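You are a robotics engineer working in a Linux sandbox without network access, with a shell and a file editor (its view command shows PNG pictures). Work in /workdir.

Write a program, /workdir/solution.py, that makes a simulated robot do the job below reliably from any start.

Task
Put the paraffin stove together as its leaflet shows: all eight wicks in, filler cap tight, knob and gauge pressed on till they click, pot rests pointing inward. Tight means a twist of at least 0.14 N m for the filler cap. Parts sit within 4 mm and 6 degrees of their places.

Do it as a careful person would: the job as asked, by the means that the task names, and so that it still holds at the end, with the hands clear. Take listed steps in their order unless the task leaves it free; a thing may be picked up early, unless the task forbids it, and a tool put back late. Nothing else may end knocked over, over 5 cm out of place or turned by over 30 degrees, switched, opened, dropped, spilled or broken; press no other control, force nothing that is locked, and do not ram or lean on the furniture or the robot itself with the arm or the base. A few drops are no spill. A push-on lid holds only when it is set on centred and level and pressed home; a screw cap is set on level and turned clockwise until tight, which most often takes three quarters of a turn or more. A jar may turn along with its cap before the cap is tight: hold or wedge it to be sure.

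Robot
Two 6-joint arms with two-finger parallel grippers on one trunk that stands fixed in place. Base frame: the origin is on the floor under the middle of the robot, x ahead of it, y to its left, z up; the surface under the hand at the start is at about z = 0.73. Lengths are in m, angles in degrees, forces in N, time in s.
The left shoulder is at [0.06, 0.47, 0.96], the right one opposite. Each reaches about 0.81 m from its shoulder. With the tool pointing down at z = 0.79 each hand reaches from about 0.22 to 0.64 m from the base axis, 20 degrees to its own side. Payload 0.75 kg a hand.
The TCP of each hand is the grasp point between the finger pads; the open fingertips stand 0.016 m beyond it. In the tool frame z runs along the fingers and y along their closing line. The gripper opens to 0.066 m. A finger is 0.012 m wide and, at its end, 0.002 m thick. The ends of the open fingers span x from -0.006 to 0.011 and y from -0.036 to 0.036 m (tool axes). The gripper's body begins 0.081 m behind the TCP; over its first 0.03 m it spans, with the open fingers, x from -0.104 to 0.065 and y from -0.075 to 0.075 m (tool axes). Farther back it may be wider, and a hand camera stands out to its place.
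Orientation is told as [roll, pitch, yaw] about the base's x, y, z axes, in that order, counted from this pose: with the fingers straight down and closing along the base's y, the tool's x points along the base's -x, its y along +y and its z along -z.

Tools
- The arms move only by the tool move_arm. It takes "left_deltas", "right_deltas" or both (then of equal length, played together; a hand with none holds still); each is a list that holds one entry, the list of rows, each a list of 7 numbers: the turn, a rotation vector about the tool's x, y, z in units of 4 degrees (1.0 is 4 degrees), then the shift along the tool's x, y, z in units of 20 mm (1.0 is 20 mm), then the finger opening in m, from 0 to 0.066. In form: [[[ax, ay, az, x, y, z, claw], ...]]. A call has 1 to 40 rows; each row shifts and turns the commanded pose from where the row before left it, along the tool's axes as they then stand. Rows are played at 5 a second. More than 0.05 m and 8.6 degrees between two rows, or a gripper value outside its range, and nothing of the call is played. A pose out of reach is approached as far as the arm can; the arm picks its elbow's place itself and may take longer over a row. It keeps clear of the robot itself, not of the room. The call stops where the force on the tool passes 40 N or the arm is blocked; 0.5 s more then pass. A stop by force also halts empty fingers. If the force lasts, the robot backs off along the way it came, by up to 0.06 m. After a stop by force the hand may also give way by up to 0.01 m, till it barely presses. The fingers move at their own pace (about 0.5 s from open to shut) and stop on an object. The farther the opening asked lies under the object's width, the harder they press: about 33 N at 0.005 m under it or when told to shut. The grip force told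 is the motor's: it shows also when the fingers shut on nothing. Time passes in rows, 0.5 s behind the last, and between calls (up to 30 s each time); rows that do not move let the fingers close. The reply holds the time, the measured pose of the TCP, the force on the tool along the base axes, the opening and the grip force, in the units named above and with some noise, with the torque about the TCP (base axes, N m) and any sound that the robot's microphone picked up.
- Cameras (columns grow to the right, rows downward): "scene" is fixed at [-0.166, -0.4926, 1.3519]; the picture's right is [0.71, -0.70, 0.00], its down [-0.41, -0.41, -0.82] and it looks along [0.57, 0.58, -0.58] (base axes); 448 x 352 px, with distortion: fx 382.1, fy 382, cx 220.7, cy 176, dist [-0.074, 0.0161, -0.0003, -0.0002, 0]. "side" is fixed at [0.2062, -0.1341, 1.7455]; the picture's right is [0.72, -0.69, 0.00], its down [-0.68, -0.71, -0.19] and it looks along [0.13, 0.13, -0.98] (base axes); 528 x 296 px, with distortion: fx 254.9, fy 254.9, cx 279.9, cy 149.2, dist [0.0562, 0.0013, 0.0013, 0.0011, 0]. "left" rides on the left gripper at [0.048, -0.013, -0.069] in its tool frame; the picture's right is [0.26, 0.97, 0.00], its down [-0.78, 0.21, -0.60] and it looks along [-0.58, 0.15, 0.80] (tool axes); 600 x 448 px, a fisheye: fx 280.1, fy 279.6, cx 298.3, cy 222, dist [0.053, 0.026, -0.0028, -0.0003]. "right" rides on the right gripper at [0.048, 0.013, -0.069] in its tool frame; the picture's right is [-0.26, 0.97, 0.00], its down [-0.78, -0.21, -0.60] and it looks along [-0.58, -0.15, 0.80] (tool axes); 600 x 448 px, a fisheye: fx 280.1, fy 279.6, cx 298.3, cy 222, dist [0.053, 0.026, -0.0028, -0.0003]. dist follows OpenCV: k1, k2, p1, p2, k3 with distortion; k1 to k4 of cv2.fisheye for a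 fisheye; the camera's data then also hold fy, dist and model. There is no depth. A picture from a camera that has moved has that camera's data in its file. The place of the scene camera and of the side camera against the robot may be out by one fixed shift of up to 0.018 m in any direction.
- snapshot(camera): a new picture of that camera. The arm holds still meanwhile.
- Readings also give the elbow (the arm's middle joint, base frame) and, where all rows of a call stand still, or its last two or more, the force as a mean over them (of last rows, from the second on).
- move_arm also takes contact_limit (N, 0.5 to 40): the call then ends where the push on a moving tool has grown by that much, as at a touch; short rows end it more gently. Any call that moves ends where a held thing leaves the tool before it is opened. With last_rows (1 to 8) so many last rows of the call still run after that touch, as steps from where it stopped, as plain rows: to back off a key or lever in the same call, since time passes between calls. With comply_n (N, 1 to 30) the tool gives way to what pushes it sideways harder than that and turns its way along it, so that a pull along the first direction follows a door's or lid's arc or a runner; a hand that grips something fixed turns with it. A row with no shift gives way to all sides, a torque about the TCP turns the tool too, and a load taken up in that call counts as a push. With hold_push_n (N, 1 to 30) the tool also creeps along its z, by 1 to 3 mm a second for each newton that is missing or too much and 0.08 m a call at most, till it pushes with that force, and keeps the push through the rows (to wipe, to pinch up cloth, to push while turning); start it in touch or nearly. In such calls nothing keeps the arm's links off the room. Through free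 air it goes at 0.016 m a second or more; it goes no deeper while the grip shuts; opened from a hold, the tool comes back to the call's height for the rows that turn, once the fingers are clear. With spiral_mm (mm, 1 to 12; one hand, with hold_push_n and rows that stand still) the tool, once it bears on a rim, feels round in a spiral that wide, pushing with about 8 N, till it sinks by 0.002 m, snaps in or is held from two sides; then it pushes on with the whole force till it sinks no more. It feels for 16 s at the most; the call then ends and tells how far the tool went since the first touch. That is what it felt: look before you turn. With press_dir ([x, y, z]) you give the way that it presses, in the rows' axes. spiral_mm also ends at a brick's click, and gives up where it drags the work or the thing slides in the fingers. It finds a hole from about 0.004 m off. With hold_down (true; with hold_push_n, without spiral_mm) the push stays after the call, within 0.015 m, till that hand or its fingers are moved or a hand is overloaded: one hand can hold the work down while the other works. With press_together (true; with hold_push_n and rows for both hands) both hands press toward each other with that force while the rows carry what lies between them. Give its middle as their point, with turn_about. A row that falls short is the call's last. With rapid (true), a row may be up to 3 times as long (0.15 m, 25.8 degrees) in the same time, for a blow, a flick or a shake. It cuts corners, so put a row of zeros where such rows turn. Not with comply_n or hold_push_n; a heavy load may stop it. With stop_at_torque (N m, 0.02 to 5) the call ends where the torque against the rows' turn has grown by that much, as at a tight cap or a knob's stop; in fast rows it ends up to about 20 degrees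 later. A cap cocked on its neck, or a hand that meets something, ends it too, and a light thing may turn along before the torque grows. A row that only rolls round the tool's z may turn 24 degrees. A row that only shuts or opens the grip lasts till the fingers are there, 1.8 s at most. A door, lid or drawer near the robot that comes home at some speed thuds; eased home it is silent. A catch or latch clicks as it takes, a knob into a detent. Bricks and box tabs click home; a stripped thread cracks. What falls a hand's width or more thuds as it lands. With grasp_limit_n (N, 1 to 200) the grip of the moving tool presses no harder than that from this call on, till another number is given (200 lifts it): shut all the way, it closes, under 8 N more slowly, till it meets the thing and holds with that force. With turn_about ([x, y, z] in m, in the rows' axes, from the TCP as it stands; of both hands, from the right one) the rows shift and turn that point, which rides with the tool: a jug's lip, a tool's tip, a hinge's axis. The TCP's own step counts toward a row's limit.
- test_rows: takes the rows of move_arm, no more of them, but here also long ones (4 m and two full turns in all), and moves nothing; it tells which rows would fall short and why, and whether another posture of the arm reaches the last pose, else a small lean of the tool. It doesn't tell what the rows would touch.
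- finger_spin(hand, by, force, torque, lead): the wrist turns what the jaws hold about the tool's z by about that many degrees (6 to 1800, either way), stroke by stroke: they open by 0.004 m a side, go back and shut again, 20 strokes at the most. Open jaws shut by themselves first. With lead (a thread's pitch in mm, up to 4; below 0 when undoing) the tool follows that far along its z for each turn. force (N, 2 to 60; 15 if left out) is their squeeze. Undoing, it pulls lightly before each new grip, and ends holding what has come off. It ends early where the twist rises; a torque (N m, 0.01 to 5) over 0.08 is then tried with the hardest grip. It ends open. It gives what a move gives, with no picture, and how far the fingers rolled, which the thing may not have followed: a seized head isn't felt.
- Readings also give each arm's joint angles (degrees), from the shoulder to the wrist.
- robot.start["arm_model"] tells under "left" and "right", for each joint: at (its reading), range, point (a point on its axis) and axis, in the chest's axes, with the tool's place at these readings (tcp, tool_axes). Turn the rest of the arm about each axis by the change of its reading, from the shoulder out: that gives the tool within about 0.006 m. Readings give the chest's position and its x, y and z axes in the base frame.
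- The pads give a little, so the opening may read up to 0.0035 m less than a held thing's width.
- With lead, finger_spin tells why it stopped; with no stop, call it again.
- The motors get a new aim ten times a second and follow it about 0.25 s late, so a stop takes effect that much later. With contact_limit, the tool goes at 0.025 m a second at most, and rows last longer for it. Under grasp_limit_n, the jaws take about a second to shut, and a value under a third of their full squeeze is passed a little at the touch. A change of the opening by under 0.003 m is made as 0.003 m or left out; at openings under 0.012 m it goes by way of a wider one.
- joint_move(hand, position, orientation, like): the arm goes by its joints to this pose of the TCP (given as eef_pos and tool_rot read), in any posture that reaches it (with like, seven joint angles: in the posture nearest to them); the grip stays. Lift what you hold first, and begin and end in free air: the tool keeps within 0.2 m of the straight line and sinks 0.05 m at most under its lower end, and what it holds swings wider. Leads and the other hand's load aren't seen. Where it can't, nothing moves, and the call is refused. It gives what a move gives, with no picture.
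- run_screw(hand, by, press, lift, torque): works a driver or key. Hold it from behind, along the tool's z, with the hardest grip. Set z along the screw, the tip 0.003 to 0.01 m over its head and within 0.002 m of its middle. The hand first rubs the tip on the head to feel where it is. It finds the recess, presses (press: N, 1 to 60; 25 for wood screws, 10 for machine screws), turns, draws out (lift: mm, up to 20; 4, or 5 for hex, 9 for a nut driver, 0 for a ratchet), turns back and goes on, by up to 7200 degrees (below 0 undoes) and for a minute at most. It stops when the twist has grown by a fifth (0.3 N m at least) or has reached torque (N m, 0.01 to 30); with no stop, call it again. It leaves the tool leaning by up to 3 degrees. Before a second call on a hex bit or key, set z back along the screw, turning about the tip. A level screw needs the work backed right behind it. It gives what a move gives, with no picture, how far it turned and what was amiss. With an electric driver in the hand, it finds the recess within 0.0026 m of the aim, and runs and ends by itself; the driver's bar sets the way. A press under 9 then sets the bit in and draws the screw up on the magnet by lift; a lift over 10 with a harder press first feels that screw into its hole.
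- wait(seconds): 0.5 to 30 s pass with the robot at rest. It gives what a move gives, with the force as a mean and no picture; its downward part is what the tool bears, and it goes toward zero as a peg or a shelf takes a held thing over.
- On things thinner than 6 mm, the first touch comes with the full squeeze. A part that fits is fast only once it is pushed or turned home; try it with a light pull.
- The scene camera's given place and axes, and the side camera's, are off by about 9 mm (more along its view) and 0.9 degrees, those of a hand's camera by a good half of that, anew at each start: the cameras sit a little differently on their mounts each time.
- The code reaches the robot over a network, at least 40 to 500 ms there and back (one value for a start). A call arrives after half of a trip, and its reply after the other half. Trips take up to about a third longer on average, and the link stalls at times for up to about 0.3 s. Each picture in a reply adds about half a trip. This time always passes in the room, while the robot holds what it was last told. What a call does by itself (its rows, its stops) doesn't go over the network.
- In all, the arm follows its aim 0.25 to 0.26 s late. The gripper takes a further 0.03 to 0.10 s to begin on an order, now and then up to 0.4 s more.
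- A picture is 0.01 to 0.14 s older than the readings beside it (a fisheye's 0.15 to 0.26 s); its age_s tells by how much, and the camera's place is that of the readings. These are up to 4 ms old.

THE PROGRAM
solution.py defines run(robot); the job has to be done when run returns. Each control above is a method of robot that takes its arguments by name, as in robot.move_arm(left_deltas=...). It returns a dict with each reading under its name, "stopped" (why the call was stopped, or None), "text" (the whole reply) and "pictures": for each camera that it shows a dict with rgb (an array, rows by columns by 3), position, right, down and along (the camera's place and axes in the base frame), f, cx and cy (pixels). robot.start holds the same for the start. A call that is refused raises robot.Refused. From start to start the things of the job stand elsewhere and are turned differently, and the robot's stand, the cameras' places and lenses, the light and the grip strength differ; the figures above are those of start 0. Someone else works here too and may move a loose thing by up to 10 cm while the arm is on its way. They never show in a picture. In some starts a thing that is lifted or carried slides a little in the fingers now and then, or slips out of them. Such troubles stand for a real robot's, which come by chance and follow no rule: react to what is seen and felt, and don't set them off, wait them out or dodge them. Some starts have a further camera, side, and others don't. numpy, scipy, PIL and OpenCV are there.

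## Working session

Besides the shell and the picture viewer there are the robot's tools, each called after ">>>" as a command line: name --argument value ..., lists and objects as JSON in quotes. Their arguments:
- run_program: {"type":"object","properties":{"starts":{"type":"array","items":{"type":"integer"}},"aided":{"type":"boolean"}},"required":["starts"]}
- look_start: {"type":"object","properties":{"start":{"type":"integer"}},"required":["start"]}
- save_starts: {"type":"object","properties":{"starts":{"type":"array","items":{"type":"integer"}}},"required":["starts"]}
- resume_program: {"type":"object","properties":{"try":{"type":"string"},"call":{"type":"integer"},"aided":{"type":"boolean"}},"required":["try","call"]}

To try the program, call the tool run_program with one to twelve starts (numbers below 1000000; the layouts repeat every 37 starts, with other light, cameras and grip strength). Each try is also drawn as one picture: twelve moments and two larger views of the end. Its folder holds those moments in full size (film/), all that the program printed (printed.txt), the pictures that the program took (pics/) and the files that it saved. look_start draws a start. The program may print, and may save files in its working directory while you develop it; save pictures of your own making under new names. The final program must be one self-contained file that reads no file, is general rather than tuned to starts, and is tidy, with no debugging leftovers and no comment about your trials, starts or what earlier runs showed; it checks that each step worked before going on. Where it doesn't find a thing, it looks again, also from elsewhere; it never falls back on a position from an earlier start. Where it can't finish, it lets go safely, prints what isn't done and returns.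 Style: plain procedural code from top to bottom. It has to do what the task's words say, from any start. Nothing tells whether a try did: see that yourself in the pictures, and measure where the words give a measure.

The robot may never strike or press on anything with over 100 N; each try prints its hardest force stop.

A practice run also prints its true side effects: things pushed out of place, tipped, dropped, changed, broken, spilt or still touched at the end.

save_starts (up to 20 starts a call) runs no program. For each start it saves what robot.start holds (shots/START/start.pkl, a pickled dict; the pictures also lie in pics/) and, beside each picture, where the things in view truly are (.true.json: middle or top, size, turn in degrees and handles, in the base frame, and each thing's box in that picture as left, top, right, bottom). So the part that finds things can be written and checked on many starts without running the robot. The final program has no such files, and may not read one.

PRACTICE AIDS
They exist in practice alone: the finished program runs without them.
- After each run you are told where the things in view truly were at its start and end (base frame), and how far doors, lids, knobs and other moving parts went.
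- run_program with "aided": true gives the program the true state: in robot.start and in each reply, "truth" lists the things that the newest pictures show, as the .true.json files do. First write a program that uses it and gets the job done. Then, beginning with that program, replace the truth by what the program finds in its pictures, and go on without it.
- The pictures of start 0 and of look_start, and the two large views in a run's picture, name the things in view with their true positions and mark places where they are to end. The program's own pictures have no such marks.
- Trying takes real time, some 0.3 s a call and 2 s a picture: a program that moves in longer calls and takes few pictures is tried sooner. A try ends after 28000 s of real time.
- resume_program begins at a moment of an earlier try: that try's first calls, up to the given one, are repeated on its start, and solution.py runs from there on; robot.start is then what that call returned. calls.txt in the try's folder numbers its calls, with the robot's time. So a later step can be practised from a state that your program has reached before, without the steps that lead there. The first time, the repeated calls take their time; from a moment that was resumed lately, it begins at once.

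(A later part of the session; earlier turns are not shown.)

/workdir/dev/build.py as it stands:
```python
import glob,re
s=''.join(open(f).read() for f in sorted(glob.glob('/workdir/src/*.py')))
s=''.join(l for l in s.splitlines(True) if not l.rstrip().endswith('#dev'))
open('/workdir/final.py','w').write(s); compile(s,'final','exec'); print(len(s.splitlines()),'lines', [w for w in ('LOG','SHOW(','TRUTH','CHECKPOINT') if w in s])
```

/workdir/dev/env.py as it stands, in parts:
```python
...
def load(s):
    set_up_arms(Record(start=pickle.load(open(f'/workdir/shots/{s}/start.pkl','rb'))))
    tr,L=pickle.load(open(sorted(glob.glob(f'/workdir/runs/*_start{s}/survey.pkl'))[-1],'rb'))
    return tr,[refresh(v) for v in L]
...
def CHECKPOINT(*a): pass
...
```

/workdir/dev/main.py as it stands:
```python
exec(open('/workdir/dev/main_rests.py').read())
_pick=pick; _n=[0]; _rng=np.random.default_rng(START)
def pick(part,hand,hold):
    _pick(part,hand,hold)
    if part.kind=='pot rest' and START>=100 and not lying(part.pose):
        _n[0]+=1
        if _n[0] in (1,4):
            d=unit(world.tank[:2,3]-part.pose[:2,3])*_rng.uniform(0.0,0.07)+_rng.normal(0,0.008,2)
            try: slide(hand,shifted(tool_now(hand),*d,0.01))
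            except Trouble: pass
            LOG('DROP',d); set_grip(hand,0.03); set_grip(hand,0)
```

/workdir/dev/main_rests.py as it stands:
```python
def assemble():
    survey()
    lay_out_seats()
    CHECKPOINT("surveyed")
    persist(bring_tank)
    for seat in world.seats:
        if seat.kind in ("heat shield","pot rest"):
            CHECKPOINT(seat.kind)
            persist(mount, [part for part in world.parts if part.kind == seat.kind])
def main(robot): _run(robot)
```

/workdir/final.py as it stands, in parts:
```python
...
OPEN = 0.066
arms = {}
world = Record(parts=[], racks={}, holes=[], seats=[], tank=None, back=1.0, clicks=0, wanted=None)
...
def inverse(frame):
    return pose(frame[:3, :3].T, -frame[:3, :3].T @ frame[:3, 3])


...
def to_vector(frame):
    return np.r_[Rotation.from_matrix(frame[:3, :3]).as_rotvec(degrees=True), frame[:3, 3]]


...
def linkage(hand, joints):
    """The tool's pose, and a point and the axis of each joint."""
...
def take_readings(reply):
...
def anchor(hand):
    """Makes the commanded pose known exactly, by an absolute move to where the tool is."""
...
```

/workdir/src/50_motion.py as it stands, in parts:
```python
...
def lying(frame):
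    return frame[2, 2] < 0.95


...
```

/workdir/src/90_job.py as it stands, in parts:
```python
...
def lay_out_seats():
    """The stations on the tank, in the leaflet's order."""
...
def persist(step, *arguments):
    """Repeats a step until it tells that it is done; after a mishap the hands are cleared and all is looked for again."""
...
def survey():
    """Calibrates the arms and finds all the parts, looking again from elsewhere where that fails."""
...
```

View /workdir/v/m.jpg

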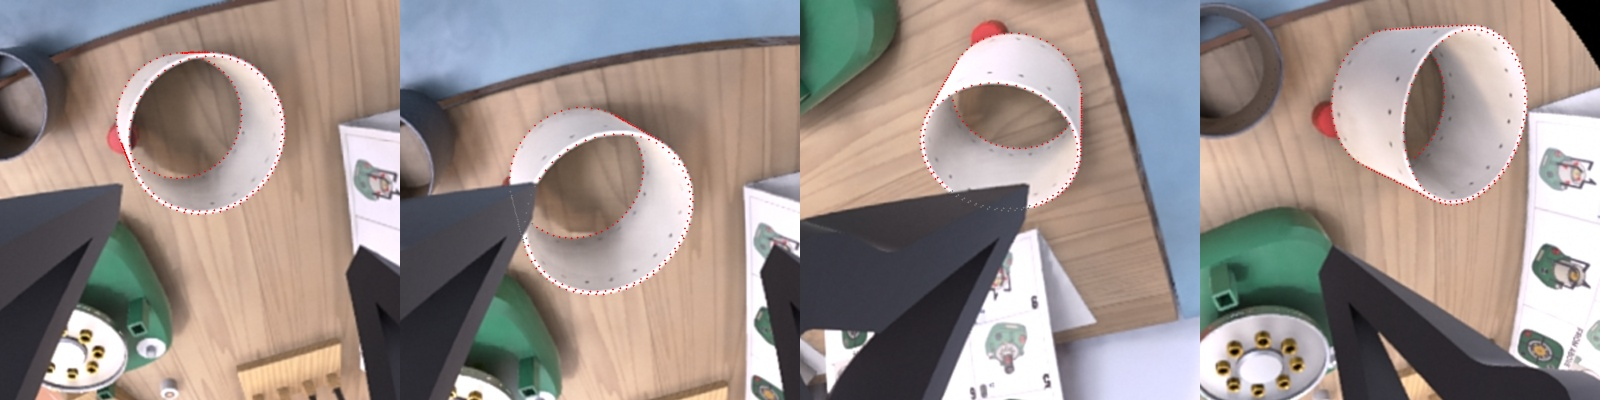

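```bash
cd /workdir; cat > dev/main_mix.py <<'EOF'
# starts >= 1000: sleeves, shield and rests only, with drops on the way
if START>=1000:
    def assemble():
        survey(); lay_out_seats(); CHECKPOINT("surveyed"); persist(bring_tank)
        for seat in world.seats:
            if seat.kind in ("inner sleeve","outer sleeve","heat shield","pot rest"):
                CHECKPOINT(seat.kind); persist(mount, [part for part in world.parts if part.kind == seat.kind])
    import collections
    _pick=pick; _n=collections.Counter(); _rng=np.random.default_rng(START); _armed=[None]; _send=send
    def pick(part,hand,hold):
        _pick(part,hand,hold); _n[part.kind]+=1
        if (part.kind,_n[part.kind]) in [('inner sleeve',1),('inner sleeve',2),('outer sleeve',1),('heat shield',1),('pot rest',1),('pot rest',5)] and not lying(part.pose): _armed[0]=hand
    def send(hand,aims,grip=None,**o):
        if _armed[0]!=hand or len(aims)<10: return _send(hand,aims,grip,**o)
        _armed[0]=None; arm=arms[hand]; k=int(_rng.integers(2,6)); aims=aims[:k+2]; LOG('DROP',arm.load.kind,k)
        frames=[linkage(hand,j)[0] for j in [arm.aim,*aims]]
        rows=[(to_vector(inverse(a)@b)/[4,4,4,.02,.02,.02]).tolist()+[0.0 if i<k else min(arm.width+0.012,OPEN)] for i,(a,b) in enumerate(zip(frames,frames[1:]))]
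        reply=dict(world.robot.move_arm(**{hand+'_deltas':[rows]})); take_readings(reply); anchor(hand); reply['stopped']='dropped'; return reply
def main(robot): _run(robot)
EOF
cp dev/main_mix.py dev/main.py; python3 dev/build.py; rm -rf src_044; cp -r src src_044
```

```text
2073 lines []
```

>>> run_program --starts '[37,38,39,40,41,42,43,44,1000,1001,1002,1003]' --aided true

```text
start 37: the program ran to its end; ended at 2199 s after 1045 calls; force stops 0; side effects: none; picture: runs/044_start37/film.png
truly, at the start (base frame, m): stove tank middle [0.543, -0.045, 0.78], turned -81.0 degrees; stove wick middle [0.316, -0.146, 0.767], turned -22.0 degrees; stove wick middle [0.349, -0.16, 0.767], turned -22.0 degrees; stove wick middle [0.302, -0.179, 0.767], turned -22.0 degrees; stove wick middle [0.335, -0.193, 0.767], turned -22.0 degrees; stove wick middle [0.288, -0.212, 0.767], turned -22.0 degrees; stove wick middle [0.322, -0.226, 0.767], turned -22.0 degrees; stove wick middle [0.275, -0.246, 0.767], turned -22.0 degrees; stove wick middle [0.308, -0.259, 0.767], turned -22.0 degrees; inner sleeve middle [0.288, 0.235, 0.767], turned -102.0 degrees; outer sleeve middle [0.408, 0.17, 0.764], turned 109.0 degrees; heat shield middle [0.574, 0.218, 0.774], turned -134.0 degrees; flame spreader middle [0.288, 0.158, 0.743], turned -2.0 degrees; pot rest middle [0.498, -0.266, 0.819], turned -75.0 degrees; pot rest middle [0.539, -0.255, 0.819], turned -75.0 degrees; pot rest middle [0.579, -0.243, 0.819], turned -75.0 degrees
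truly, at the end (base frame, m): stove tank middle [0.353, 0.014, 0.78], turned -91.0 degrees; stove wick middle [0.341, 0.045, 0.817], turned 14.0 degrees; stove wick middle [0.384, 0.0, 0.817], turned 19.0 degrees; inner sleeve middle [0.354, 0.014, 0.859], turned -175.0 degrees; outer sleeve middle [0.354, 0.014, 0.856], turned 137.0 degrees; heat shield middle [0.353, 0.014, 0.866], turned -151.0 degrees; flame spreader middle [0.353, 0.014, 0.9], turned -107.0 degrees; pot rest middle [0.414, 0.013, 0.86], turned -1.0 degrees; pot rest middle [0.354, 0.074, 0.859], turned 89.0 degrees; pot rest middle [0.293, 0.015, 0.859], turned 179.0 degrees; pot rest middle [0.352, -0.047, 0.86], turned -91.0 degrees; filler cap middle [0.284, -0.053, 0.796], turned 115.0 degrees; wick knob middle [0.287, 0.083, 0.797], turned -132.0 degrees; fuel gauge middle [0.42, -0.055, 0.797], turned 161.0 degrees; cloves pot middle [0.32, 0.439, 0.758], turned -90.0 degrees; pepper pot middle [0.32, 0.501, 0.758], turned -90.0 degrees
The stove is put together.
calls 1045 clock 2198.7 cpu 152

start 38: the program ran to its end; ended at 2008 s after 1039 calls; force stops 0; side effects: none; picture: runs/044_start38/film.png
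truly, at the start (base frame, m): stove tank middle [0.593, 0.03, 0.78], turned -75.0 degrees; stove wick middle [0.369, -0.152, 0.767], turned 18.0 degrees; stove wick middle [0.403, -0.141, 0.767], turned 18.0 degrees; stove wick middle [0.381, -0.186, 0.767], turned 18.0 degrees; stove wick middle [0.415, -0.175, 0.767], turned 18.0 degrees; stove wick middle [0.392, -0.221, 0.767], turned 18.0 degrees; stove wick middle [0.426, -0.209, 0.767], turned 18.0 degrees; stove wick middle [0.403, -0.255, 0.767], turned 18.0 degrees; stove wick middle [0.437, -0.243, 0.767], turned 18.0 degrees; inner sleeve middle [0.308, 0.228, 0.767], turned 97.0 degrees; outer sleeve middle [0.403, 0.249, 0.764], turned -97.0 degrees; heat shield middle [0.685, 0.244, 0.774], turned 1.0 degrees; flame spreader middle [0.412, 0.073, 0.743], turned -131.0 degrees; pot rest middle [0.51, -0.175, 0.819], turned -85.0 degrees; pot rest middle [0.552, -0.171, 0.819], turned -85.0 degrees; pot rest middle [0.594, -0.167, 0.819], turned -85.0 degrees
truly, at the end (base frame, m): stove tank middle [0.381, 0.03, 0.78], turned -92.0 degrees; stove wick middle [0.412, 0.016, 0.817], turned 90.0 degrees; inner sleeve middle [0.381, 0.031, 0.859], turned 109.0 degrees; outer sleeve middle [0.38, 0.031, 0.856], turned -69.0 degrees; heat shield middle [0.38, 0.031, 0.866], turned -2.0 degrees; flame spreader middle [0.381, 0.031, 0.9], turned -148.0 degrees; pot rest middle [0.383, 0.09, 0.859], turned 88.0 degrees; pot rest middle [0.441, 0.03, 0.86], turned -2.0 degrees; pot rest middle [0.321, 0.032, 0.86], turned 178.0 degrees; pot rest middle [0.379, -0.03, 0.86], turned -92.0 degrees; filler cap middle [0.311, -0.035, 0.796], turned -163.0 degrees; wick knob middle [0.315, 0.101, 0.797],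 turned -91.0 degrees; fuel gauge middle [0.447, -0.04, 0.797], turned 161.0 degrees; feed worm middle [0.365, -0.425, 0.75], turned -90.0 degrees; cloves pot middle [0.37, 0.489, 0.758], turned -90.0 degrees; grinding burr middle [0.365, -0.335, 0.737], turned -90.0 degrees
The stove is put together.
calls 1039 clock 2008.2 cpu 105

start 39: the program ran to its end; ended at 1157 s after 565 calls; force stops 0; side effects: none; picture: runs/044_start39/film.png
truly, at the start (base frame, m): stove tank middle [0.564, 0.057, 0.78], turned 91.0 degrees; stove wick middle [0.356, -0.105, 0.767], turned -1.0 degrees; stove wick middle [0.392, -0.105, 0.767], turned -1.0 degrees; stove wick middle [0.355, -0.141, 0.767], turned -1.0 degrees; stove wick middle [0.391, -0.141, 0.767], turned -1.0 degrees; stove wick middle [0.355, -0.177, 0.767], turned -1.0 degrees; stove wick middle [0.391, -0.177, 0.767], turned -1.0 degrees; stove wick middle [0.354, -0.213, 0.767], turned -1.0 degrees; stove wick middle [0.39, -0.213, 0.767], turned -1.0 degrees; inner sleeve middle [0.389, 0.293, 0.767], turned -1.0 degrees; outer sleeve middle [0.492, 0.262, 0.764], turned 5.0 degrees; heat shield middle [0.64, 0.242, 0.774], turned 5.0 degrees; flame spreader middle [0.387, 0.192, 0.743], turned 132.0 degrees; pot rest middle [0.522, -0.23, 0.819], turned -88.0 degrees; pot rest middle [0.564, -0.229, 0.819], turned -88.0 degrees; pot rest middle [0.606, -0.227, 0.819], turned -88.0 degrees
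truly, at the end (base frame, m): stove tank middle [0.396, 0.049, 0.78], turned 98.0 degrees; stove wick middle [0.356, -0.105, 0.767], turned -1.0 degrees; stove wick middle [0.392, -0.105, 0.767], turned -1.0 degrees; stove wick middle [0.355, -0.141, 0.767], turned -1.0 degrees; stove wick middle [0.391, -0.141, 0.767], turned -1.0 degrees; stove wick middle [0.355, -0.177, 0.767], turned -1.0 degrees; stove wick middle [0.391, -0.177, 0.767], turned -1.0 degrees; stove wick middle [0.354, -0.213, 0.767], turned -1.0 degrees; stove wick middle [0.39, -0.213, 0.767], turned -1.0 degrees; inner sleeve middle [0.389, 0.293, 0.767], turned -1.0 degrees; outer sleeve middle [0.492, 0.262, 0.764], turned 5.0 degrees; heat shield middle [0.64, 0.242, 0.774], turned 5.0 degrees; flame spreader middle [0.552, 0.374, 0.743], turned 158.0 degrees; pot rest middle [0.51, -0.228, 0.819], turned -82.0 degrees; pot rest middle [0.549, -0.222, 0.819], turned -82.0 degrees; pot rest middle [0.595, -0.216, 0.819], turned -82.0 degrees
Gave up: the tank is not where it was.
Not fitted: knob, inner sleeve, outer sleeve, heat shield, flame spreader, wick, wick, wick, wick, wick, wick, wick, wick, pot rest, pot rest, pot rest, pot rest.
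calls 565 clock 1156.7 cpu 90

start 40: the program ran to its end; ended at 2204 s after 1064 calls; force stops 0; side effects: none; picture: runs/044_start40/film.png
truly, at the start (base frame, m): stove tank middle [0.522, 0.017, 0.78], turned 91.0 degrees; stove wick middle [0.285, -0.081, 0.767], turned 19.0 degrees; stove wick middle [0.319, -0.069, 0.767], turned 19.0 degrees; stove wick middle [0.297, -0.115, 0.767], turned 19.0 degrees; stove wick middle [0.331, -0.103, 0.767], turned 19.0 degrees; stove wick middle [0.309, -0.149, 0.767], turned 19.0 degrees; stove wick middle [0.343, -0.137, 0.767], turned 19.0 degrees; stove wick middle [0.321, -0.183, 0.767], turned 19.0 degrees; stove wick middle [0.355, -0.171, 0.767], turned 19.0 degrees; inner sleeve middle [0.281, 0.227, 0.767], turned 89.0 degrees; outer sleeve middle [0.43, 0.255, 0.764], turned 0.0 degrees; heat shield middle [0.592, 0.227, 0.774], turned -117.0 degrees; flame spreader middle [0.309, 0.124, 0.743], turned 160.0 degrees; pot rest middle [0.458, -0.223, 0.819], turned -70.0 degrees; pot rest middle [0.497, -0.208, 0.819], turned -70.0 degrees; pot rest middle [0.536, -0.194, 0.819], turned -70.0 degrees
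truly, at the end (base frame, m): stove tank middle [0.352, 0.085, 0.78], turned 85.0 degrees; stove wick middle [0.32, 0.074, 0.817], turned 38.0 degrees; stove wick middle [0.321, 0.1, 0.817], turned 9.0 degrees; stove wick middle [0.384, 0.095, 0.817], turned 81.0 degrees; inner sleeve middle [0.353, 0.085, 0.859], turned 84.0 degrees; outer sleeve middle [0.352, 0.085, 0.856], turned -35.0 degrees; heat shield middle [0.352, 0.084, 0.866], turned 163.0 degrees; flame spreader middle [0.353, 0.085, 0.9], turned 158.0 degrees; pot rest middle [0.292, 0.089, 0.859], turned 175.0 degrees; pot rest middle [0.357, 0.145, 0.86], turned 85.0 degrees; pot rest middle [0.412, 0.079, 0.86], turned -2.0 degrees; pot rest middle [0.347, 0.025, 0.86], turned -95.0 degrees; filler cap middle [0.425, 0.147, 0.796], turned 1.0 degrees; wick knob middle [0.414, 0.012, 0.797], turned -127.0 degrees; fuel gauge middle [0.289, 0.158, 0.797], turned 105.0 degrees; feed worm middle [0.315, -0.425, 0.75], turned -90.0 degrees
The stove is put together.
calls 1064 clock 2203.8 cpu 124

start 41: the program ran to its end; ended at 1985 s after 1005 calls; force stops 0; side effects: none; picture: runs/044_start41/film.png
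truly, at the start (base frame, m): stove tank middle [0.489, -0.016, 0.78], turned -84.0 degrees; stove wick middle [0.295, -0.227, 0.767], turned 35.0 degrees; stove wick middle [0.324, -0.206, 0.767], turned 35.0 degrees; stove wick middle [0.316, -0.256, 0.767], turned 35.0 degrees; stove wick middle [0.345, -0.236, 0.767], turned 35.0 degrees; stove wick middle [0.337, -0.286, 0.767], turned 35.0 degrees; stove wick middle [0.366, -0.265, 0.767], turned 35.0 degrees; stove wick middle [0.357, -0.315, 0.767], turned 35.0 degrees; stove wick middle [0.387, -0.294, 0.767], turned 35.0 degrees; inner sleeve middle [0.283, 0.026, 0.767], turned -106.0 degrees; outer sleeve middle [0.45, 0.235, 0.764], turned 79.0 degrees; heat shield middle [0.592, 0.184, 0.774], turned 81.0 degrees; flame spreader middle [0.286, 0.123, 0.743], turned -177.0 degrees; pot rest middle [0.462, -0.203, 0.819], turned -101.0 degrees; pot rest middle [0.503, -0.21, 0.819], turned -101.0 degrees; pot rest middle [0.545, -0.218, 0.819], turned -101.0 degrees
truly, at the end (base frame, m): stove tank middle [0.357, 0.011, 0.78], turned -99.0 degrees; inner sleeve middle [0.357, 0.012, 0.859], turned -158.0 degrees; outer sleeve middle [0.356, 0.012, 0.856], turned 25.0 degrees; heat shield middle [0.357, 0.012, 0.866], turned 73.0 degrees; flame spreader middle [0.357, 0.012, 0.9], turned 115.0 degrees; pot rest middle [0.417, 0.002, 0.859], turned -9.0 degrees; pot rest middle [0.368, 0.071, 0.86], turned 81.0 degrees; pot rest middle [0.298, 0.021, 0.859], turned 171.0 degrees; pot rest middle [0.348, -0.049, 0.86], turned -99.0 degrees; filler cap middle [0.279, -0.045, 0.796], turned 108.0 degrees; wick knob middle [0.301, 0.089, 0.797], turned 9.0 degrees; fuel gauge middle [0.414, -0.067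, 0.797], turned -126.0 degrees; cloves pot middle [0.32, 0.439, 0.758], turned -90.0 degrees; feed worm middle [0.315, -0.475, 0.75], turned -90.0 degrees; grinding burr middle [0.315, -0.385, 0.737], turned -90.0 degrees; pepper pot middle [0.32, 0.501, 0.758], turned -90.0 degrees
The stove is put together.
calls 1005 clock 1985.0 cpu 97

start 42: the program ran to its end; ended at 2223 s after 1052 calls; force stops 0; side effects: none; picture: runs/044_start42/film.png
truly, at the start (base frame, m): stove tank middle [0.557, 0.057, 0.78], turned 93.0 degrees; stove wick middle [0.347, -0.064, 0.767], turned -14.0 degrees; stove wick middle [0.382, -0.073, 0.767], turned -14.0 degrees; stove wick middle [0.338, -0.099, 0.767], turned -14.0 degrees; stove wick middle [0.373, -0.108, 0.767], turned -14.0 degrees; stove wick middle [0.329, -0.134, 0.767], turned -14.0 degrees; stove wick middle [0.364, -0.143, 0.767], turned -14.0 degrees; stove wick middle [0.321, -0.169, 0.767], turned -14.0 degrees; stove wick middle [0.356, -0.178, 0.767], turned -14.0 degrees; inner sleeve middle [0.383, 0.016, 0.767], turned -31.0 degrees; outer sleeve middle [0.372, 0.243, 0.764], turned 104.0 degrees; heat shield middle [0.604, 0.305, 0.774], turned 75.0 degrees; flame spreader middle [0.268, 0.252, 0.743], turned -82.0 degrees; pot rest middle [0.468, -0.13, 0.819], turned -113.0 degrees; pot rest middle [0.507, -0.147, 0.819], turned -113.0 degrees; pot rest middle [0.545, -0.163, 0.819], turned -113.0 degrees
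truly, at the end (base frame, m): stove tank middle [0.332, 0.085, 0.78], turned 99.0 degrees; stove wick middle [0.35, 0.056, 0.817], turned -20.0 degrees; stove wick middle [0.34, 0.117, 0.817], turned -47.0 degrees; inner sleeve middle [0.332, 0.084, 0.859], turned 7.0 degrees; outer sleeve middle [0.332, 0.083, 0.856], turned 82.0 degrees; heat shield middle [0.332, 0.085, 0.866], turned 54.0 degrees; flame spreader middle [0.331, 0.084, 0.9], turned -87.0 degrees; pot rest middle [0.323, 0.145, 0.86], turned 99.0 degrees; pot rest middle [0.392, 0.094, 0.86], turned 8.0 degrees; pot rest middle [0.273, 0.075, 0.859], turned -171.0 degrees; pot rest middle [0.34, 0.025, 0.86], turned -81.0 degrees; filler cap middle [0.389, 0.162, 0.796], turned -16.0 degrees; wick knob middle [0.409, 0.028, 0.797], turned 81.0 degrees; fuel gauge middle [0.255, 0.142, 0.797], turned -2.0 degrees; feed worm middle [0.315, -0.375, 0.75], turned -90.0 degrees; cloves pot middle [0.32, 0.539, 0.758], turned -90.0 degrees
The stove is put together.
calls 1052 clock 2222.4 cpu 108

start 43: the program ran to its end; ended at 1962 s after 900 calls; force stops 0; side effects: none; picture: runs/044_start43/film.png
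truly, at the start (base frame, m): stove tank middle [0.505, 0.135, 0.78], turned -90.0 degrees; stove wick middle [0.355, -0.033, 0.767], turned -1.0 degrees; stove wick middle [0.391, -0.034, 0.767], turned -1.0 degrees; stove wick middle [0.354, -0.069, 0.767], turned -1.0 degrees; stove wick middle [0.39, -0.07, 0.767], turned -1.0 degrees; stove wick middle [0.353, -0.105, 0.767], turned -1.0 degrees; stove wick middle [0.389, -0.106, 0.767], turned -1.0 degrees; stove wick middle [0.352, -0.141, 0.767], turned -1.0 degrees; stove wick middle [0.388, -0.142, 0.767], turned -1.0 degrees; inner sleeve middle [0.287, 0.352, 0.767], turned 173.0 degrees; outer sleeve middle [0.388, 0.308, 0.764], turned 2.0 degrees; heat shield middle [0.573, 0.333, 0.774], turned -108.0 degrees; flame spreader middle [0.325, 0.154, 0.743], turned 104.0 degrees; pot rest middle [0.45, -0.056, 0.819], turned -86.0 degrees; pot rest middle [0.491, -0.053, 0.819], turned -86.0 degrees; pot rest middle [0.533, -0.05, 0.819], turned -86.0 degrees
truly, at the end (base frame, m): stove tank middle [0.357, 0.109, 0.78], turned -82.0 degrees; stove wick middle [0.39, 0.1, 0.817], turned -8.0 degrees; stove wick middle [0.34, 0.137, 0.817], turned 62.0 degrees; inner sleeve middle [0.357, 0.108, 0.859], turned 150.0 degrees; outer sleeve middle [0.357, 0.11, 0.856], turned -4.0 degrees; heat shield middle [0.357, 0.109, 0.866], turned -123.0 degrees; flame spreader middle [0.358, 0.108, 0.9], turned 97.0 degrees; pot rest middle [0.349, 0.168, 0.859], turned 98.0 degrees; pot rest middle [0.417, 0.117, 0.86], turned 8.0 degrees; pot rest middle [0.298, 0.1, 0.859], turned -172.0 degrees; pot rest middle [0.365, 0.049, 0.859], turned -82.0 degrees; filler cap middle [0.299, 0.032, 0.796], turned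 -117.0 degrees; wick knob middle [0.28, 0.166, 0.797], turned 157.0 degrees; fuel gauge middle [0.434, 0.051, 0.797], turned 49.0 degrees; feed worm middle [0.315, -0.325, 0.75], turned -90.0 degrees; mill bridge middle [0.3, -0.475, 0.736], turned -90.0 degrees
The stove is put together.
calls 900 clock 1961.5 cpu 89

start 44: the program ran to its end; ended at 2364 s after 991 calls; force stops 0; side effects: none; picture: runs/044_start44/film.png
truly, at the start (base frame, m): stove tank middle [0.533, 0.001, 0.78], turned -93.0 degrees; stove wick middle [0.313, -0.135, 0.767], turned 17.0 degrees; stove wick middle [0.347, -0.124, 0.767], turned 17.0 degrees; stove wick middle [0.323, -0.169, 0.767], turned 17.0 degrees; stove wick middle [0.358, -0.159, 0.767], turned 17.0 degrees; stove wick middle [0.334, -0.204, 0.767], turned 17.0 degrees; stove wick middle [0.368, -0.193, 0.767], turned 17.0 degrees; stove wick middle [0.345, -0.238, 0.767], turned 17.0 degrees; stove wick middle [0.379, -0.228, 0.767], turned 17.0 degrees; inner sleeve middle [0.422, 0.161, 0.767], turned 3.0 degrees; outer sleeve middle [0.421, 0.258, 0.764], turned -15.0 degrees; heat shield middle [0.572, 0.196, 0.774], turned -78.0 degrees; flame spreader middle [0.292, 0.203, 0.743], turned -3.0 degrees; pot rest middle [0.504, -0.207, 0.819], turned -90.0 degrees; pot rest middle [0.546, -0.207, 0.819], turned -90.0 degrees; pot rest middle [0.588, -0.207, 0.819], turned -90.0 degrees
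truly, at the end (base frame, m): stove tank middle [0.396, 0.035, 0.78], turned -90.0 degrees; stove wick middle [0.383, 0.066, 0.817], turned 75.0 degrees; stove wick middle [0.427, 0.022, 0.817], turned 79.0 degrees; inner sleeve middle [0.396, 0.036, 0.859], turned 35.0 degrees; outer sleeve middle [0.395, 0.036, 0.856], turned -91.0 degrees; heat shield middle [0.396, 0.036, 0.866], turned -94.0 degrees; flame spreader middle [0.396, 0.035, 0.9], turned 72.0 degrees; pot rest middle [0.396, 0.095, 0.859], turned 90.0 degrees; pot rest middle [0.456, 0.035, 0.86], turned 0.0 degrees; pot rest middle [0.335, 0.035, 0.86], turned 179.0 degrees; pot rest middle [0.396, -0.025, 0.86], turned -90.0 degrees; filler cap middle [0.328, -0.033, 0.796], turned 99.0 degrees; wick knob middle [0.328, 0.103, 0.797], turned 75.0 degrees; fuel gauge middle [0.464, -0.033, 0.797], turned -156.0 degrees; feed worm middle [0.315, -0.425, 0.75], turned -90.0 degrees; cloves pot middle [0.32, 0.489, 0.758], turned -90.0 degrees
The stove is put together.
calls 991 clock 2363.8 cpu 115

start 1000: the program ran to its end; ended at 800 s after 367 calls; force stops 0; side effects: none; picture: runs/044_start1000/film.png
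truly, at the start (base frame, m): stove tank middle [0.593, 0.03, 0.78], turned -75.0 degrees; stove wick middle [0.369, -0.152, 0.767], turned 18.0 degrees; stove wick middle [0.403, -0.141, 0.767], turned 18.0 degrees; stove wick middle [0.381, -0.186, 0.767], turned 18.0 degrees; stove wick middle [0.415, -0.175, 0.767], turned 18.0 degrees; stove wick middle [0.392, -0.221, 0.767], turned 18.0 degrees; stove wick middle [0.426, -0.209, 0.767], turned 18.0 degrees; stove wick middle [0.403, -0.255, 0.767], turned 18.0 degrees; stove wick middle [0.437, -0.243, 0.767], turned 18.0 degrees; inner sleeve middle [0.308, 0.228, 0.767], turned 97.0 degrees; outer sleeve middle [0.403, 0.249, 0.764], turned -97.0 degrees; heat shield middle [0.685, 0.244, 0.774], turned 1.0 degrees; flame spreader middle [0.412, 0.073, 0.743], turned -131.0 degrees; pot rest middle [0.51, -0.175, 0.819], turned -85.0 degrees; pot rest middle [0.552, -0.171, 0.819], turned -85.0 degrees; pot rest middle [0.594, -0.167, 0.819], turned -85.0 degrees
truly, at the end (base frame, m): stove tank middle [0.384, 0.014, 0.78], turned -93.0 degrees; stove wick middle [0.369, -0.152, 0.767], turned 18.0 degrees; stove wick middle [0.403, -0.141, 0.767], turned 18.0 degrees; stove wick middle [0.381, -0.186, 0.767], turned 18.0 degrees; stove wick middle [0.415, -0.175, 0.767], turned 18.0 degrees; stove wick middle [0.392, -0.221, 0.767], turned 18.0 degrees; stove wick middle [0.426, -0.209, 0.767], turned 18.0 degrees; stove wick middle [0.403, -0.255, 0.767], turned 18.0 degrees; stove wick middle [0.437, -0.243, 0.767], turned 18.0 degrees; inner sleeve middle [-0.001, 0.206, 0.071], turned -28.0 degrees; outer sleeve middle [0.403, 0.249, 0.764], turned -97.0 degrees; heat shield middle [0.685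, 0.244, 0.774], turned 1.0 degrees; flame spreader middle [0.515, 0.303, 0.743], turned -101.0 degrees; pot rest middle [0.51, -0.175, 0.819], turned -85.0 degrees; pot rest middle [0.552, -0.171, 0.819], turned -85.0 degrees; pot rest middle [0.594, -0.167, 0.819], turned -85.0 degrees
Gave up: the inner sleeve is not where it was.
Not fitted: cap, gauge, knob, inner sleeve, outer sleeve, heat shield, flame spreader, wick, wick, wick, wick, wick, wick, wick, wick, pot rest, pot rest, pot rest, pot rest.
calls 367 clock 799.6 cpu 70

start 1001: the program ran to its end; ended at 2037 s after 851 calls; force stops 0; side effects: none; picture: runs/044_start1001/film.png
truly, at the start (base frame, m): stove tank middle [0.564, 0.057, 0.78], turned 91.0 degrees; stove wick middle [0.356, -0.105, 0.767], turned -1.0 degrees; stove wick middle [0.392, -0.105, 0.767], turned -1.0 degrees; stove wick middle [0.355, -0.141, 0.767], turned -1.0 degrees; stove wick middle [0.391, -0.141, 0.767], turned -1.0 degrees; stove wick middle [0.355, -0.177, 0.767], turned -1.0 degrees; stove wick middle [0.391, -0.177, 0.767], turned -1.0 degrees; stove wick middle [0.354, -0.213, 0.767], turned -1.0 degrees; stove wick middle [0.39, -0.213, 0.767], turned -1.0 degrees; inner sleeve middle [0.389, 0.293, 0.767], turned -1.0 degrees; outer sleeve middle [0.492, 0.262, 0.764], turned 5.0 degrees; heat shield middle [0.64, 0.242, 0.774], turned 5.0 degrees; flame spreader middle [0.387, 0.192, 0.743], turned 132.0 degrees; pot rest middle [0.522, -0.23, 0.819], turned -88.0 degrees; pot rest middle [0.564, -0.229, 0.819], turned -88.0 degrees; pot rest middle [0.606, -0.227, 0.819], turned -88.0 degrees
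truly, at the end (base frame, m): stove tank middle [0.397, 0.043, 0.78], turned 99.0 degrees; stove wick middle [0.356, -0.105, 0.767], turned -1.0 degrees; stove wick middle [0.392, -0.105, 0.767], turned -1.0 degrees; stove wick middle [0.355, -0.141, 0.767], turned -1.0 degrees; stove wick middle [0.391, -0.141, 0.767], turned -1.0 degrees; stove wick middle [0.355, -0.177, 0.767], turned -1.0 degrees; stove wick middle [0.391, -0.177, 0.767], turned -1.0 degrees; stove wick middle [0.354, -0.213, 0.767], turned -1.0 degrees; inner sleeve middle [0.397, 0.043, 0.859], turned 69.0 degrees; outer sleeve middle [0.397, 0.043, 0.856], turned -60.0 degrees; heat shield middle [0.396, 0.043, 0.866], turned -28.0 degrees; flame spreader middle [0.543, 0.376, 0.743], turned 162.0 degrees; pot rest middle [0.604, -0.142, 0.735], turned -88.0 degrees; pot rest middle [0.457, 0.051, 0.859], turned 9.0 degrees; pot rest middle [0.389, 0.103, 0.86], turned 102.0 degrees; pot rest middle [0.671, -0.159, 0.747], turned -50.0 degrees
Gave up: the right hand does not get at the pot rest's place.
Not fitted: cap, gauge, knob, flame spreader, wick, wick, wick, wick, wick, wick, wick, wick, pot rest, pot rest.
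calls 851 clock 2037.0 cpu 483

start 1002: the program ran to its end; ended at 816 s after 366 calls; force stops 0; side effects: none; picture: runs/044_start1002/film.png
truly, at the start (base frame, m): stove tank middle [0.522, 0.017, 0.78], turned 91.0 degrees; stove wick middle [0.285, -0.081, 0.767], turned 19.0 degrees; stove wick middle [0.319, -0.069, 0.767], turned 19.0 degrees; stove wick middle [0.297, -0.115, 0.767], turned 19.0 degrees; stove wick middle [0.331, -0.103, 0.767], turned 19.0 degrees; stove wick middle [0.309, -0.149, 0.767], turned 19.0 degrees; stove wick middle [0.343, -0.137, 0.767], turned 19.0 degrees; stove wick middle [0.321, -0.183, 0.767], turned 19.0 degrees; stove wick middle [0.355, -0.171, 0.767], turned 19.0 degrees; inner sleeve middle [0.281, 0.227, 0.767], turned 89.0 degrees; outer sleeve middle [0.43, 0.255, 0.764], turned 0.0 degrees; heat shield middle [0.592, 0.227, 0.774], turned -117.0 degrees; flame spreader middle [0.309, 0.124, 0.743], turned 160.0 degrees; pot rest middle [0.458, -0.223, 0.819], turned -70.0 degrees; pot rest middle [0.497, -0.208, 0.819], turned -70.0 degrees; pot rest middle [0.536, -0.194, 0.819], turned -70.0 degrees
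truly, at the end (base frame, m): stove tank middle [0.412, 0.095, 0.78], turned 86.0 degrees; stove wick middle [0.285, -0.081, 0.767], turned 19.0 degrees; stove wick middle [0.319, -0.069, 0.767], turned 19.0 degrees; stove wick middle [0.297, -0.115, 0.767], turned 19.0 degrees; stove wick middle [0.331, -0.103, 0.767], turned 19.0 degrees; stove wick middle [0.309, -0.149, 0.767], turned 19.0 degrees; stove wick middle [0.343, -0.137, 0.767], turned 19.0 degrees; stove wick middle [0.321, -0.183, 0.767], turned 19.0 degrees; stove wick middle [0.355, -0.171, 0.767], turned 19.0 degrees; inner sleeve middle [0.338, 0.217, 0.755], turned 107.0 degrees; outer sleeve middle [0.43, 0.255, 0.764], turned 0.0 degrees; heat shield middle [0.592, 0.227, 0.774], turned -117.0 degrees; flame spreader middle [0.288, 0.357, 0.743], turned 176.0 degrees; pot rest middle [0.458, -0.223, 0.819], turned -70.0 degrees; pot rest middle [0.497, -0.208, 0.819], turned -70.0 degrees; pot rest middle [0.536, -0.194, 0.819], turned -70.0 degrees
Gave up: the inner sleeve is not where it was.
Not fitted: cap, gauge, knob, inner sleeve, outer sleeve, heat shield, flame spreader, wick, wick, wick, wick, wick, wick, wick, wick, pot rest, pot rest, pot rest, pot rest.
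calls 366 clock 815.4 cpu 81

start 1003: the program ran to its end; ended at 1058 s after 497 calls; force stops 0; side effects: ps inner on the floor; picture: runs/044_start1003/film.png
truly, at the start (base frame, m): stove tank middle [0.489, -0.016, 0.78], turned -84.0 degrees; stove wick middle [0.295, -0.227, 0.767], turned 35.0 degrees; stove wick middle [0.324, -0.206, 0.767], turned 35.0 degrees; stove wick middle [0.316, -0.256, 0.767], turned 35.0 degrees; stove wick middle [0.345, -0.236, 0.767], turned 35.0 degrees; stove wick middle [0.337, -0.286, 0.767], turned 35.0 degrees; stove wick middle [0.366, -0.265, 0.767], turned 35.0 degrees; stove wick middle [0.357, -0.315, 0.767], turned 35.0 degrees; stove wick middle [0.387, -0.294, 0.767], turned 35.0 degrees; inner sleeve middle [0.283, 0.026, 0.767], turned -106.0 degrees; outer sleeve middle [0.45, 0.235, 0.764], turned 79.0 degrees; heat shield middle [0.592, 0.184, 0.774], turned 81.0 degrees; flame spreader middle [0.286, 0.123, 0.743], turned -177.0 degrees; pot rest middle [0.462, -0.203, 0.819], turned -101.0 degrees; pot rest middle [0.503, -0.21, 0.819], turned -101.0 degrees; pot rest middle [0.545, -0.218, 0.819], turned -101.0 degrees
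truly, at the end (base frame, m): stove tank middle [0.362, 0.007, 0.78], turned -98.0 degrees; stove wick middle [0.295, -0.227, 0.767], turned 35.0 degrees; stove wick middle [0.324, -0.206, 0.767], turned 35.0 degrees; stove wick middle [0.316, -0.256, 0.767], turned 35.0 degrees; stove wick middle [0.345, -0.236, 0.767], turned 35.0 degrees; stove wick middle [0.337, -0.286, 0.767], turned 35.0 degrees; stove wick middle [0.366, -0.265, 0.767], turned 35.0 degrees; stove wick middle [0.357, -0.315, 0.767], turned 35.0 degrees; stove wick middle [0.387, -0.294, 0.767], turned 35.0 degrees; inner sleeve middle [0.269, 0.836, 0.026], turned 78.0 degrees; outer sleeve middle [0.45, 0.235, 0.764], turned 79.0 degrees; heat shield middle [0.592, 0.184, 0.774], turned 81.0 degrees; flame spreader middle [0.287, 0.319, 0.743], turned -146.0 degrees; pot rest middle [0.462, -0.203, 0.819], turned -101.0 degrees; pot rest middle [0.503, -0.21, 0.819], turned -101.0 degrees; pot rest middle [0.545, -0.218, 0.819], turned -101.0 degrees
Gave up: the inner sleeve is not where it was.
Not fitted: cap, gauge, knob, inner sleeve, outer sleeve, heat shield, flame spreader, wick, wick, wick, wick, wick, wick, wick, wick, pot rest, pot rest, pot rest, pot rest.
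calls 497 clock 1058.1 cpu 98
```

```bash
cd /workdir; ls; ls dev src; wc -l src/*.py; tail -40 runs/044_start39/log.txt
```

```text
dev
final.py
pics
runs
shots
solution.py
src
src_041
src_044
start0
v
dev:
__pycache__
arm0.py
build.py
cal.py
cam.py
collect.py
env.py
fing1.py
fing2.pkl
fing2.py
fr1.py
geo1.pkl
geo1.py
geo2.pkl
geo2.py
geo3.py
geo4.py
geo5.pkl
geo5.py
harness.py
hops.py
kin.py
lay.py
lg.sh
lib.py
main.py
main_all.py
main_drop.py
main_mix.py
main_rests.py
mont.py
plot.py
prof.py
refit.py
reload.py
sh.py
show.py
slides.py
sub.py
sweep.py
t1.py
t2.py
t3.py
t4.py
t5.py
t6.py
t7.py
top.py
vw.py
worlds

src:
10_base.py
20_camera.py
30_calib.py
40_parts.py
45_survey.py
50_motion.py
60_plan.py
70_carry.py
80_tank.py
90_job.py
   246 src/10_base.py
   242 src/20_camera.py
   138 src/30_calib.py
   189 src/40_parts.py
   127 src/45_survey.py
   232 src/50_motion.py
    86 src/60_plan.py
   417 src/70_carry.py
   141 src/80_tank.py
   289 src/90_job.py
  2107 total
 536    part wick 0.87/76 [-0.7 -2.2  0.   1.  -0.  -0. ] truth-est [ 2.9 -0.   0.3] tilt 0
 536    part wick 0.91/79 [ 1.2  0.1  0.   0.2  0.2 -0. ] truth-est [3.5 0.2 0.3] tilt 0
 536    part wick 0.92/72 [-2.   1.1  0.  -2.7 -2.8  0.1] truth-est [4.  1.9 0.2] tilt 0
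 536    part wick 0.83/72 [-2.2  0.1  0.   1.5  0.6 -0.1] truth-est [3.5 0.9 0.2] tilt 0
 536    part wick 0.92/80 [ 0.1  1.2  0.  -0.3 -0.1 -0. ] truth-est [3.2 0.9 0.2] tilt 0
 536    part wick 0.86/67 [-0.204  0.465  0.     0.948  0.133 -0.051] truth-est [3.2 0.8 0.3] tilt 0
 536    part pot rest 0.76/214 [ 0.7  0.8  2.8  8.5  2.3 -0. ] truth-est [-38.4  -5.5   2.3] tilt 3
 536    part pot rest 0.60/186 [ 0.5  0.6  2.2 -2.7  0.7 -0.5] truth-est [ 3.2 -0.8  1.4] tilt 3
 536    part pot rest 0.60/207 [-0.2  0.3  3.1 -3.   0.2 -0.4] truth-est [ 2.6 -0.4  1.6] tilt 4
 536    part pot rest 0.67/182 [-0.1 -0.   2.1 -2.5 -1.2 -0.3] truth-est [ 1.9 -0.9  2.3] tilt 3
 536 again: knob [ 1. -1.]
 536 again: inner sleeve [-0.5 -0.5]
 536 again: outer sleeve [ 0.7 -1.3]
 536 again: heat shield [ 0.5 -1.5]
 536 again: flame spreader [0. 0.]
 536 hop knob right cost 18.6 [0.    0.    0.011] lean 50 from [ 0.662 -0.096] to [ 0.471 -0.008] goal [ 0.471 -0.008]
 536    route 3 legs 52 tried cost 0.34
 538    part knob 0.81/29 [ 0.  -0.   0.  -0.5  1.1 -0.1] truth-est [ 4.9 -1.   0.6] tilt 0
 539    settle 0 [-1.9  0.3  2.9]
 540    settle 1 [-1.3  0.   0.4]
 541    at grasp [ 0.1  0.   0.4 -0.5 -0.4  1.9]
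 542    width 0.0273
 543    lifted, width 0.0273
 543    route 3 legs 46 tried cost 0.42
 546    load knob 0.96/23 [-0.2 -1.5  0.2  0.4  0.4 -0.3] truth-est [3.3 1.  0.1] tilt 1
 546    tank 0.45/55 [0.248 0.319 0.718 0.494]
 546 TROUBLE the tank is not where it was
 547    anchor [ 0.    -0.002  0.021 -0.    -0.018 -0.   ]
 548    anchor [-0.     0.403  0.037 -0.081  0.005 -0.156]
 549    route 3 legs 53 tried cost 0.42
 552    load knob 1.00/24 [ 0.078  0.107 -0.003  0.025  0.022 -0.042] truth-est [ 4.4 -2.1  0.9] tilt 2
 554       step [ 0.1 -0.   3. ] [-2.7 -2.7  2.3]
 555       step [ 0.268  0.264 -0.44 ] [-4.5 -4.5  3.7]
 555    lowered in 1 [ 0.268  0.264 -0.44 ] mouth 0.0 [-4.5 -4.5  3.7]
 558    part knob 0.83/30 [ 0.    -0.    -0.    -0.384  0.168 -0.103] truth-est [ 5.3 -2.1  0.6] tilt 0
 560    route 2 legs 43 tried cost 0.62
 562    anchor [ 0.    -0.002  0.021 -0.    -0.018 -0.   ]
 563    anchor [ 0.031  0.042 -0.005  0.044  0.064 -0.159]
 564    anchor [ 0.    -0.002  0.021 -0.    -0.018 -0.   ]
 565    anchor [ 0.01  -0.021  0.032 -0.    -0.013  0.009]
```

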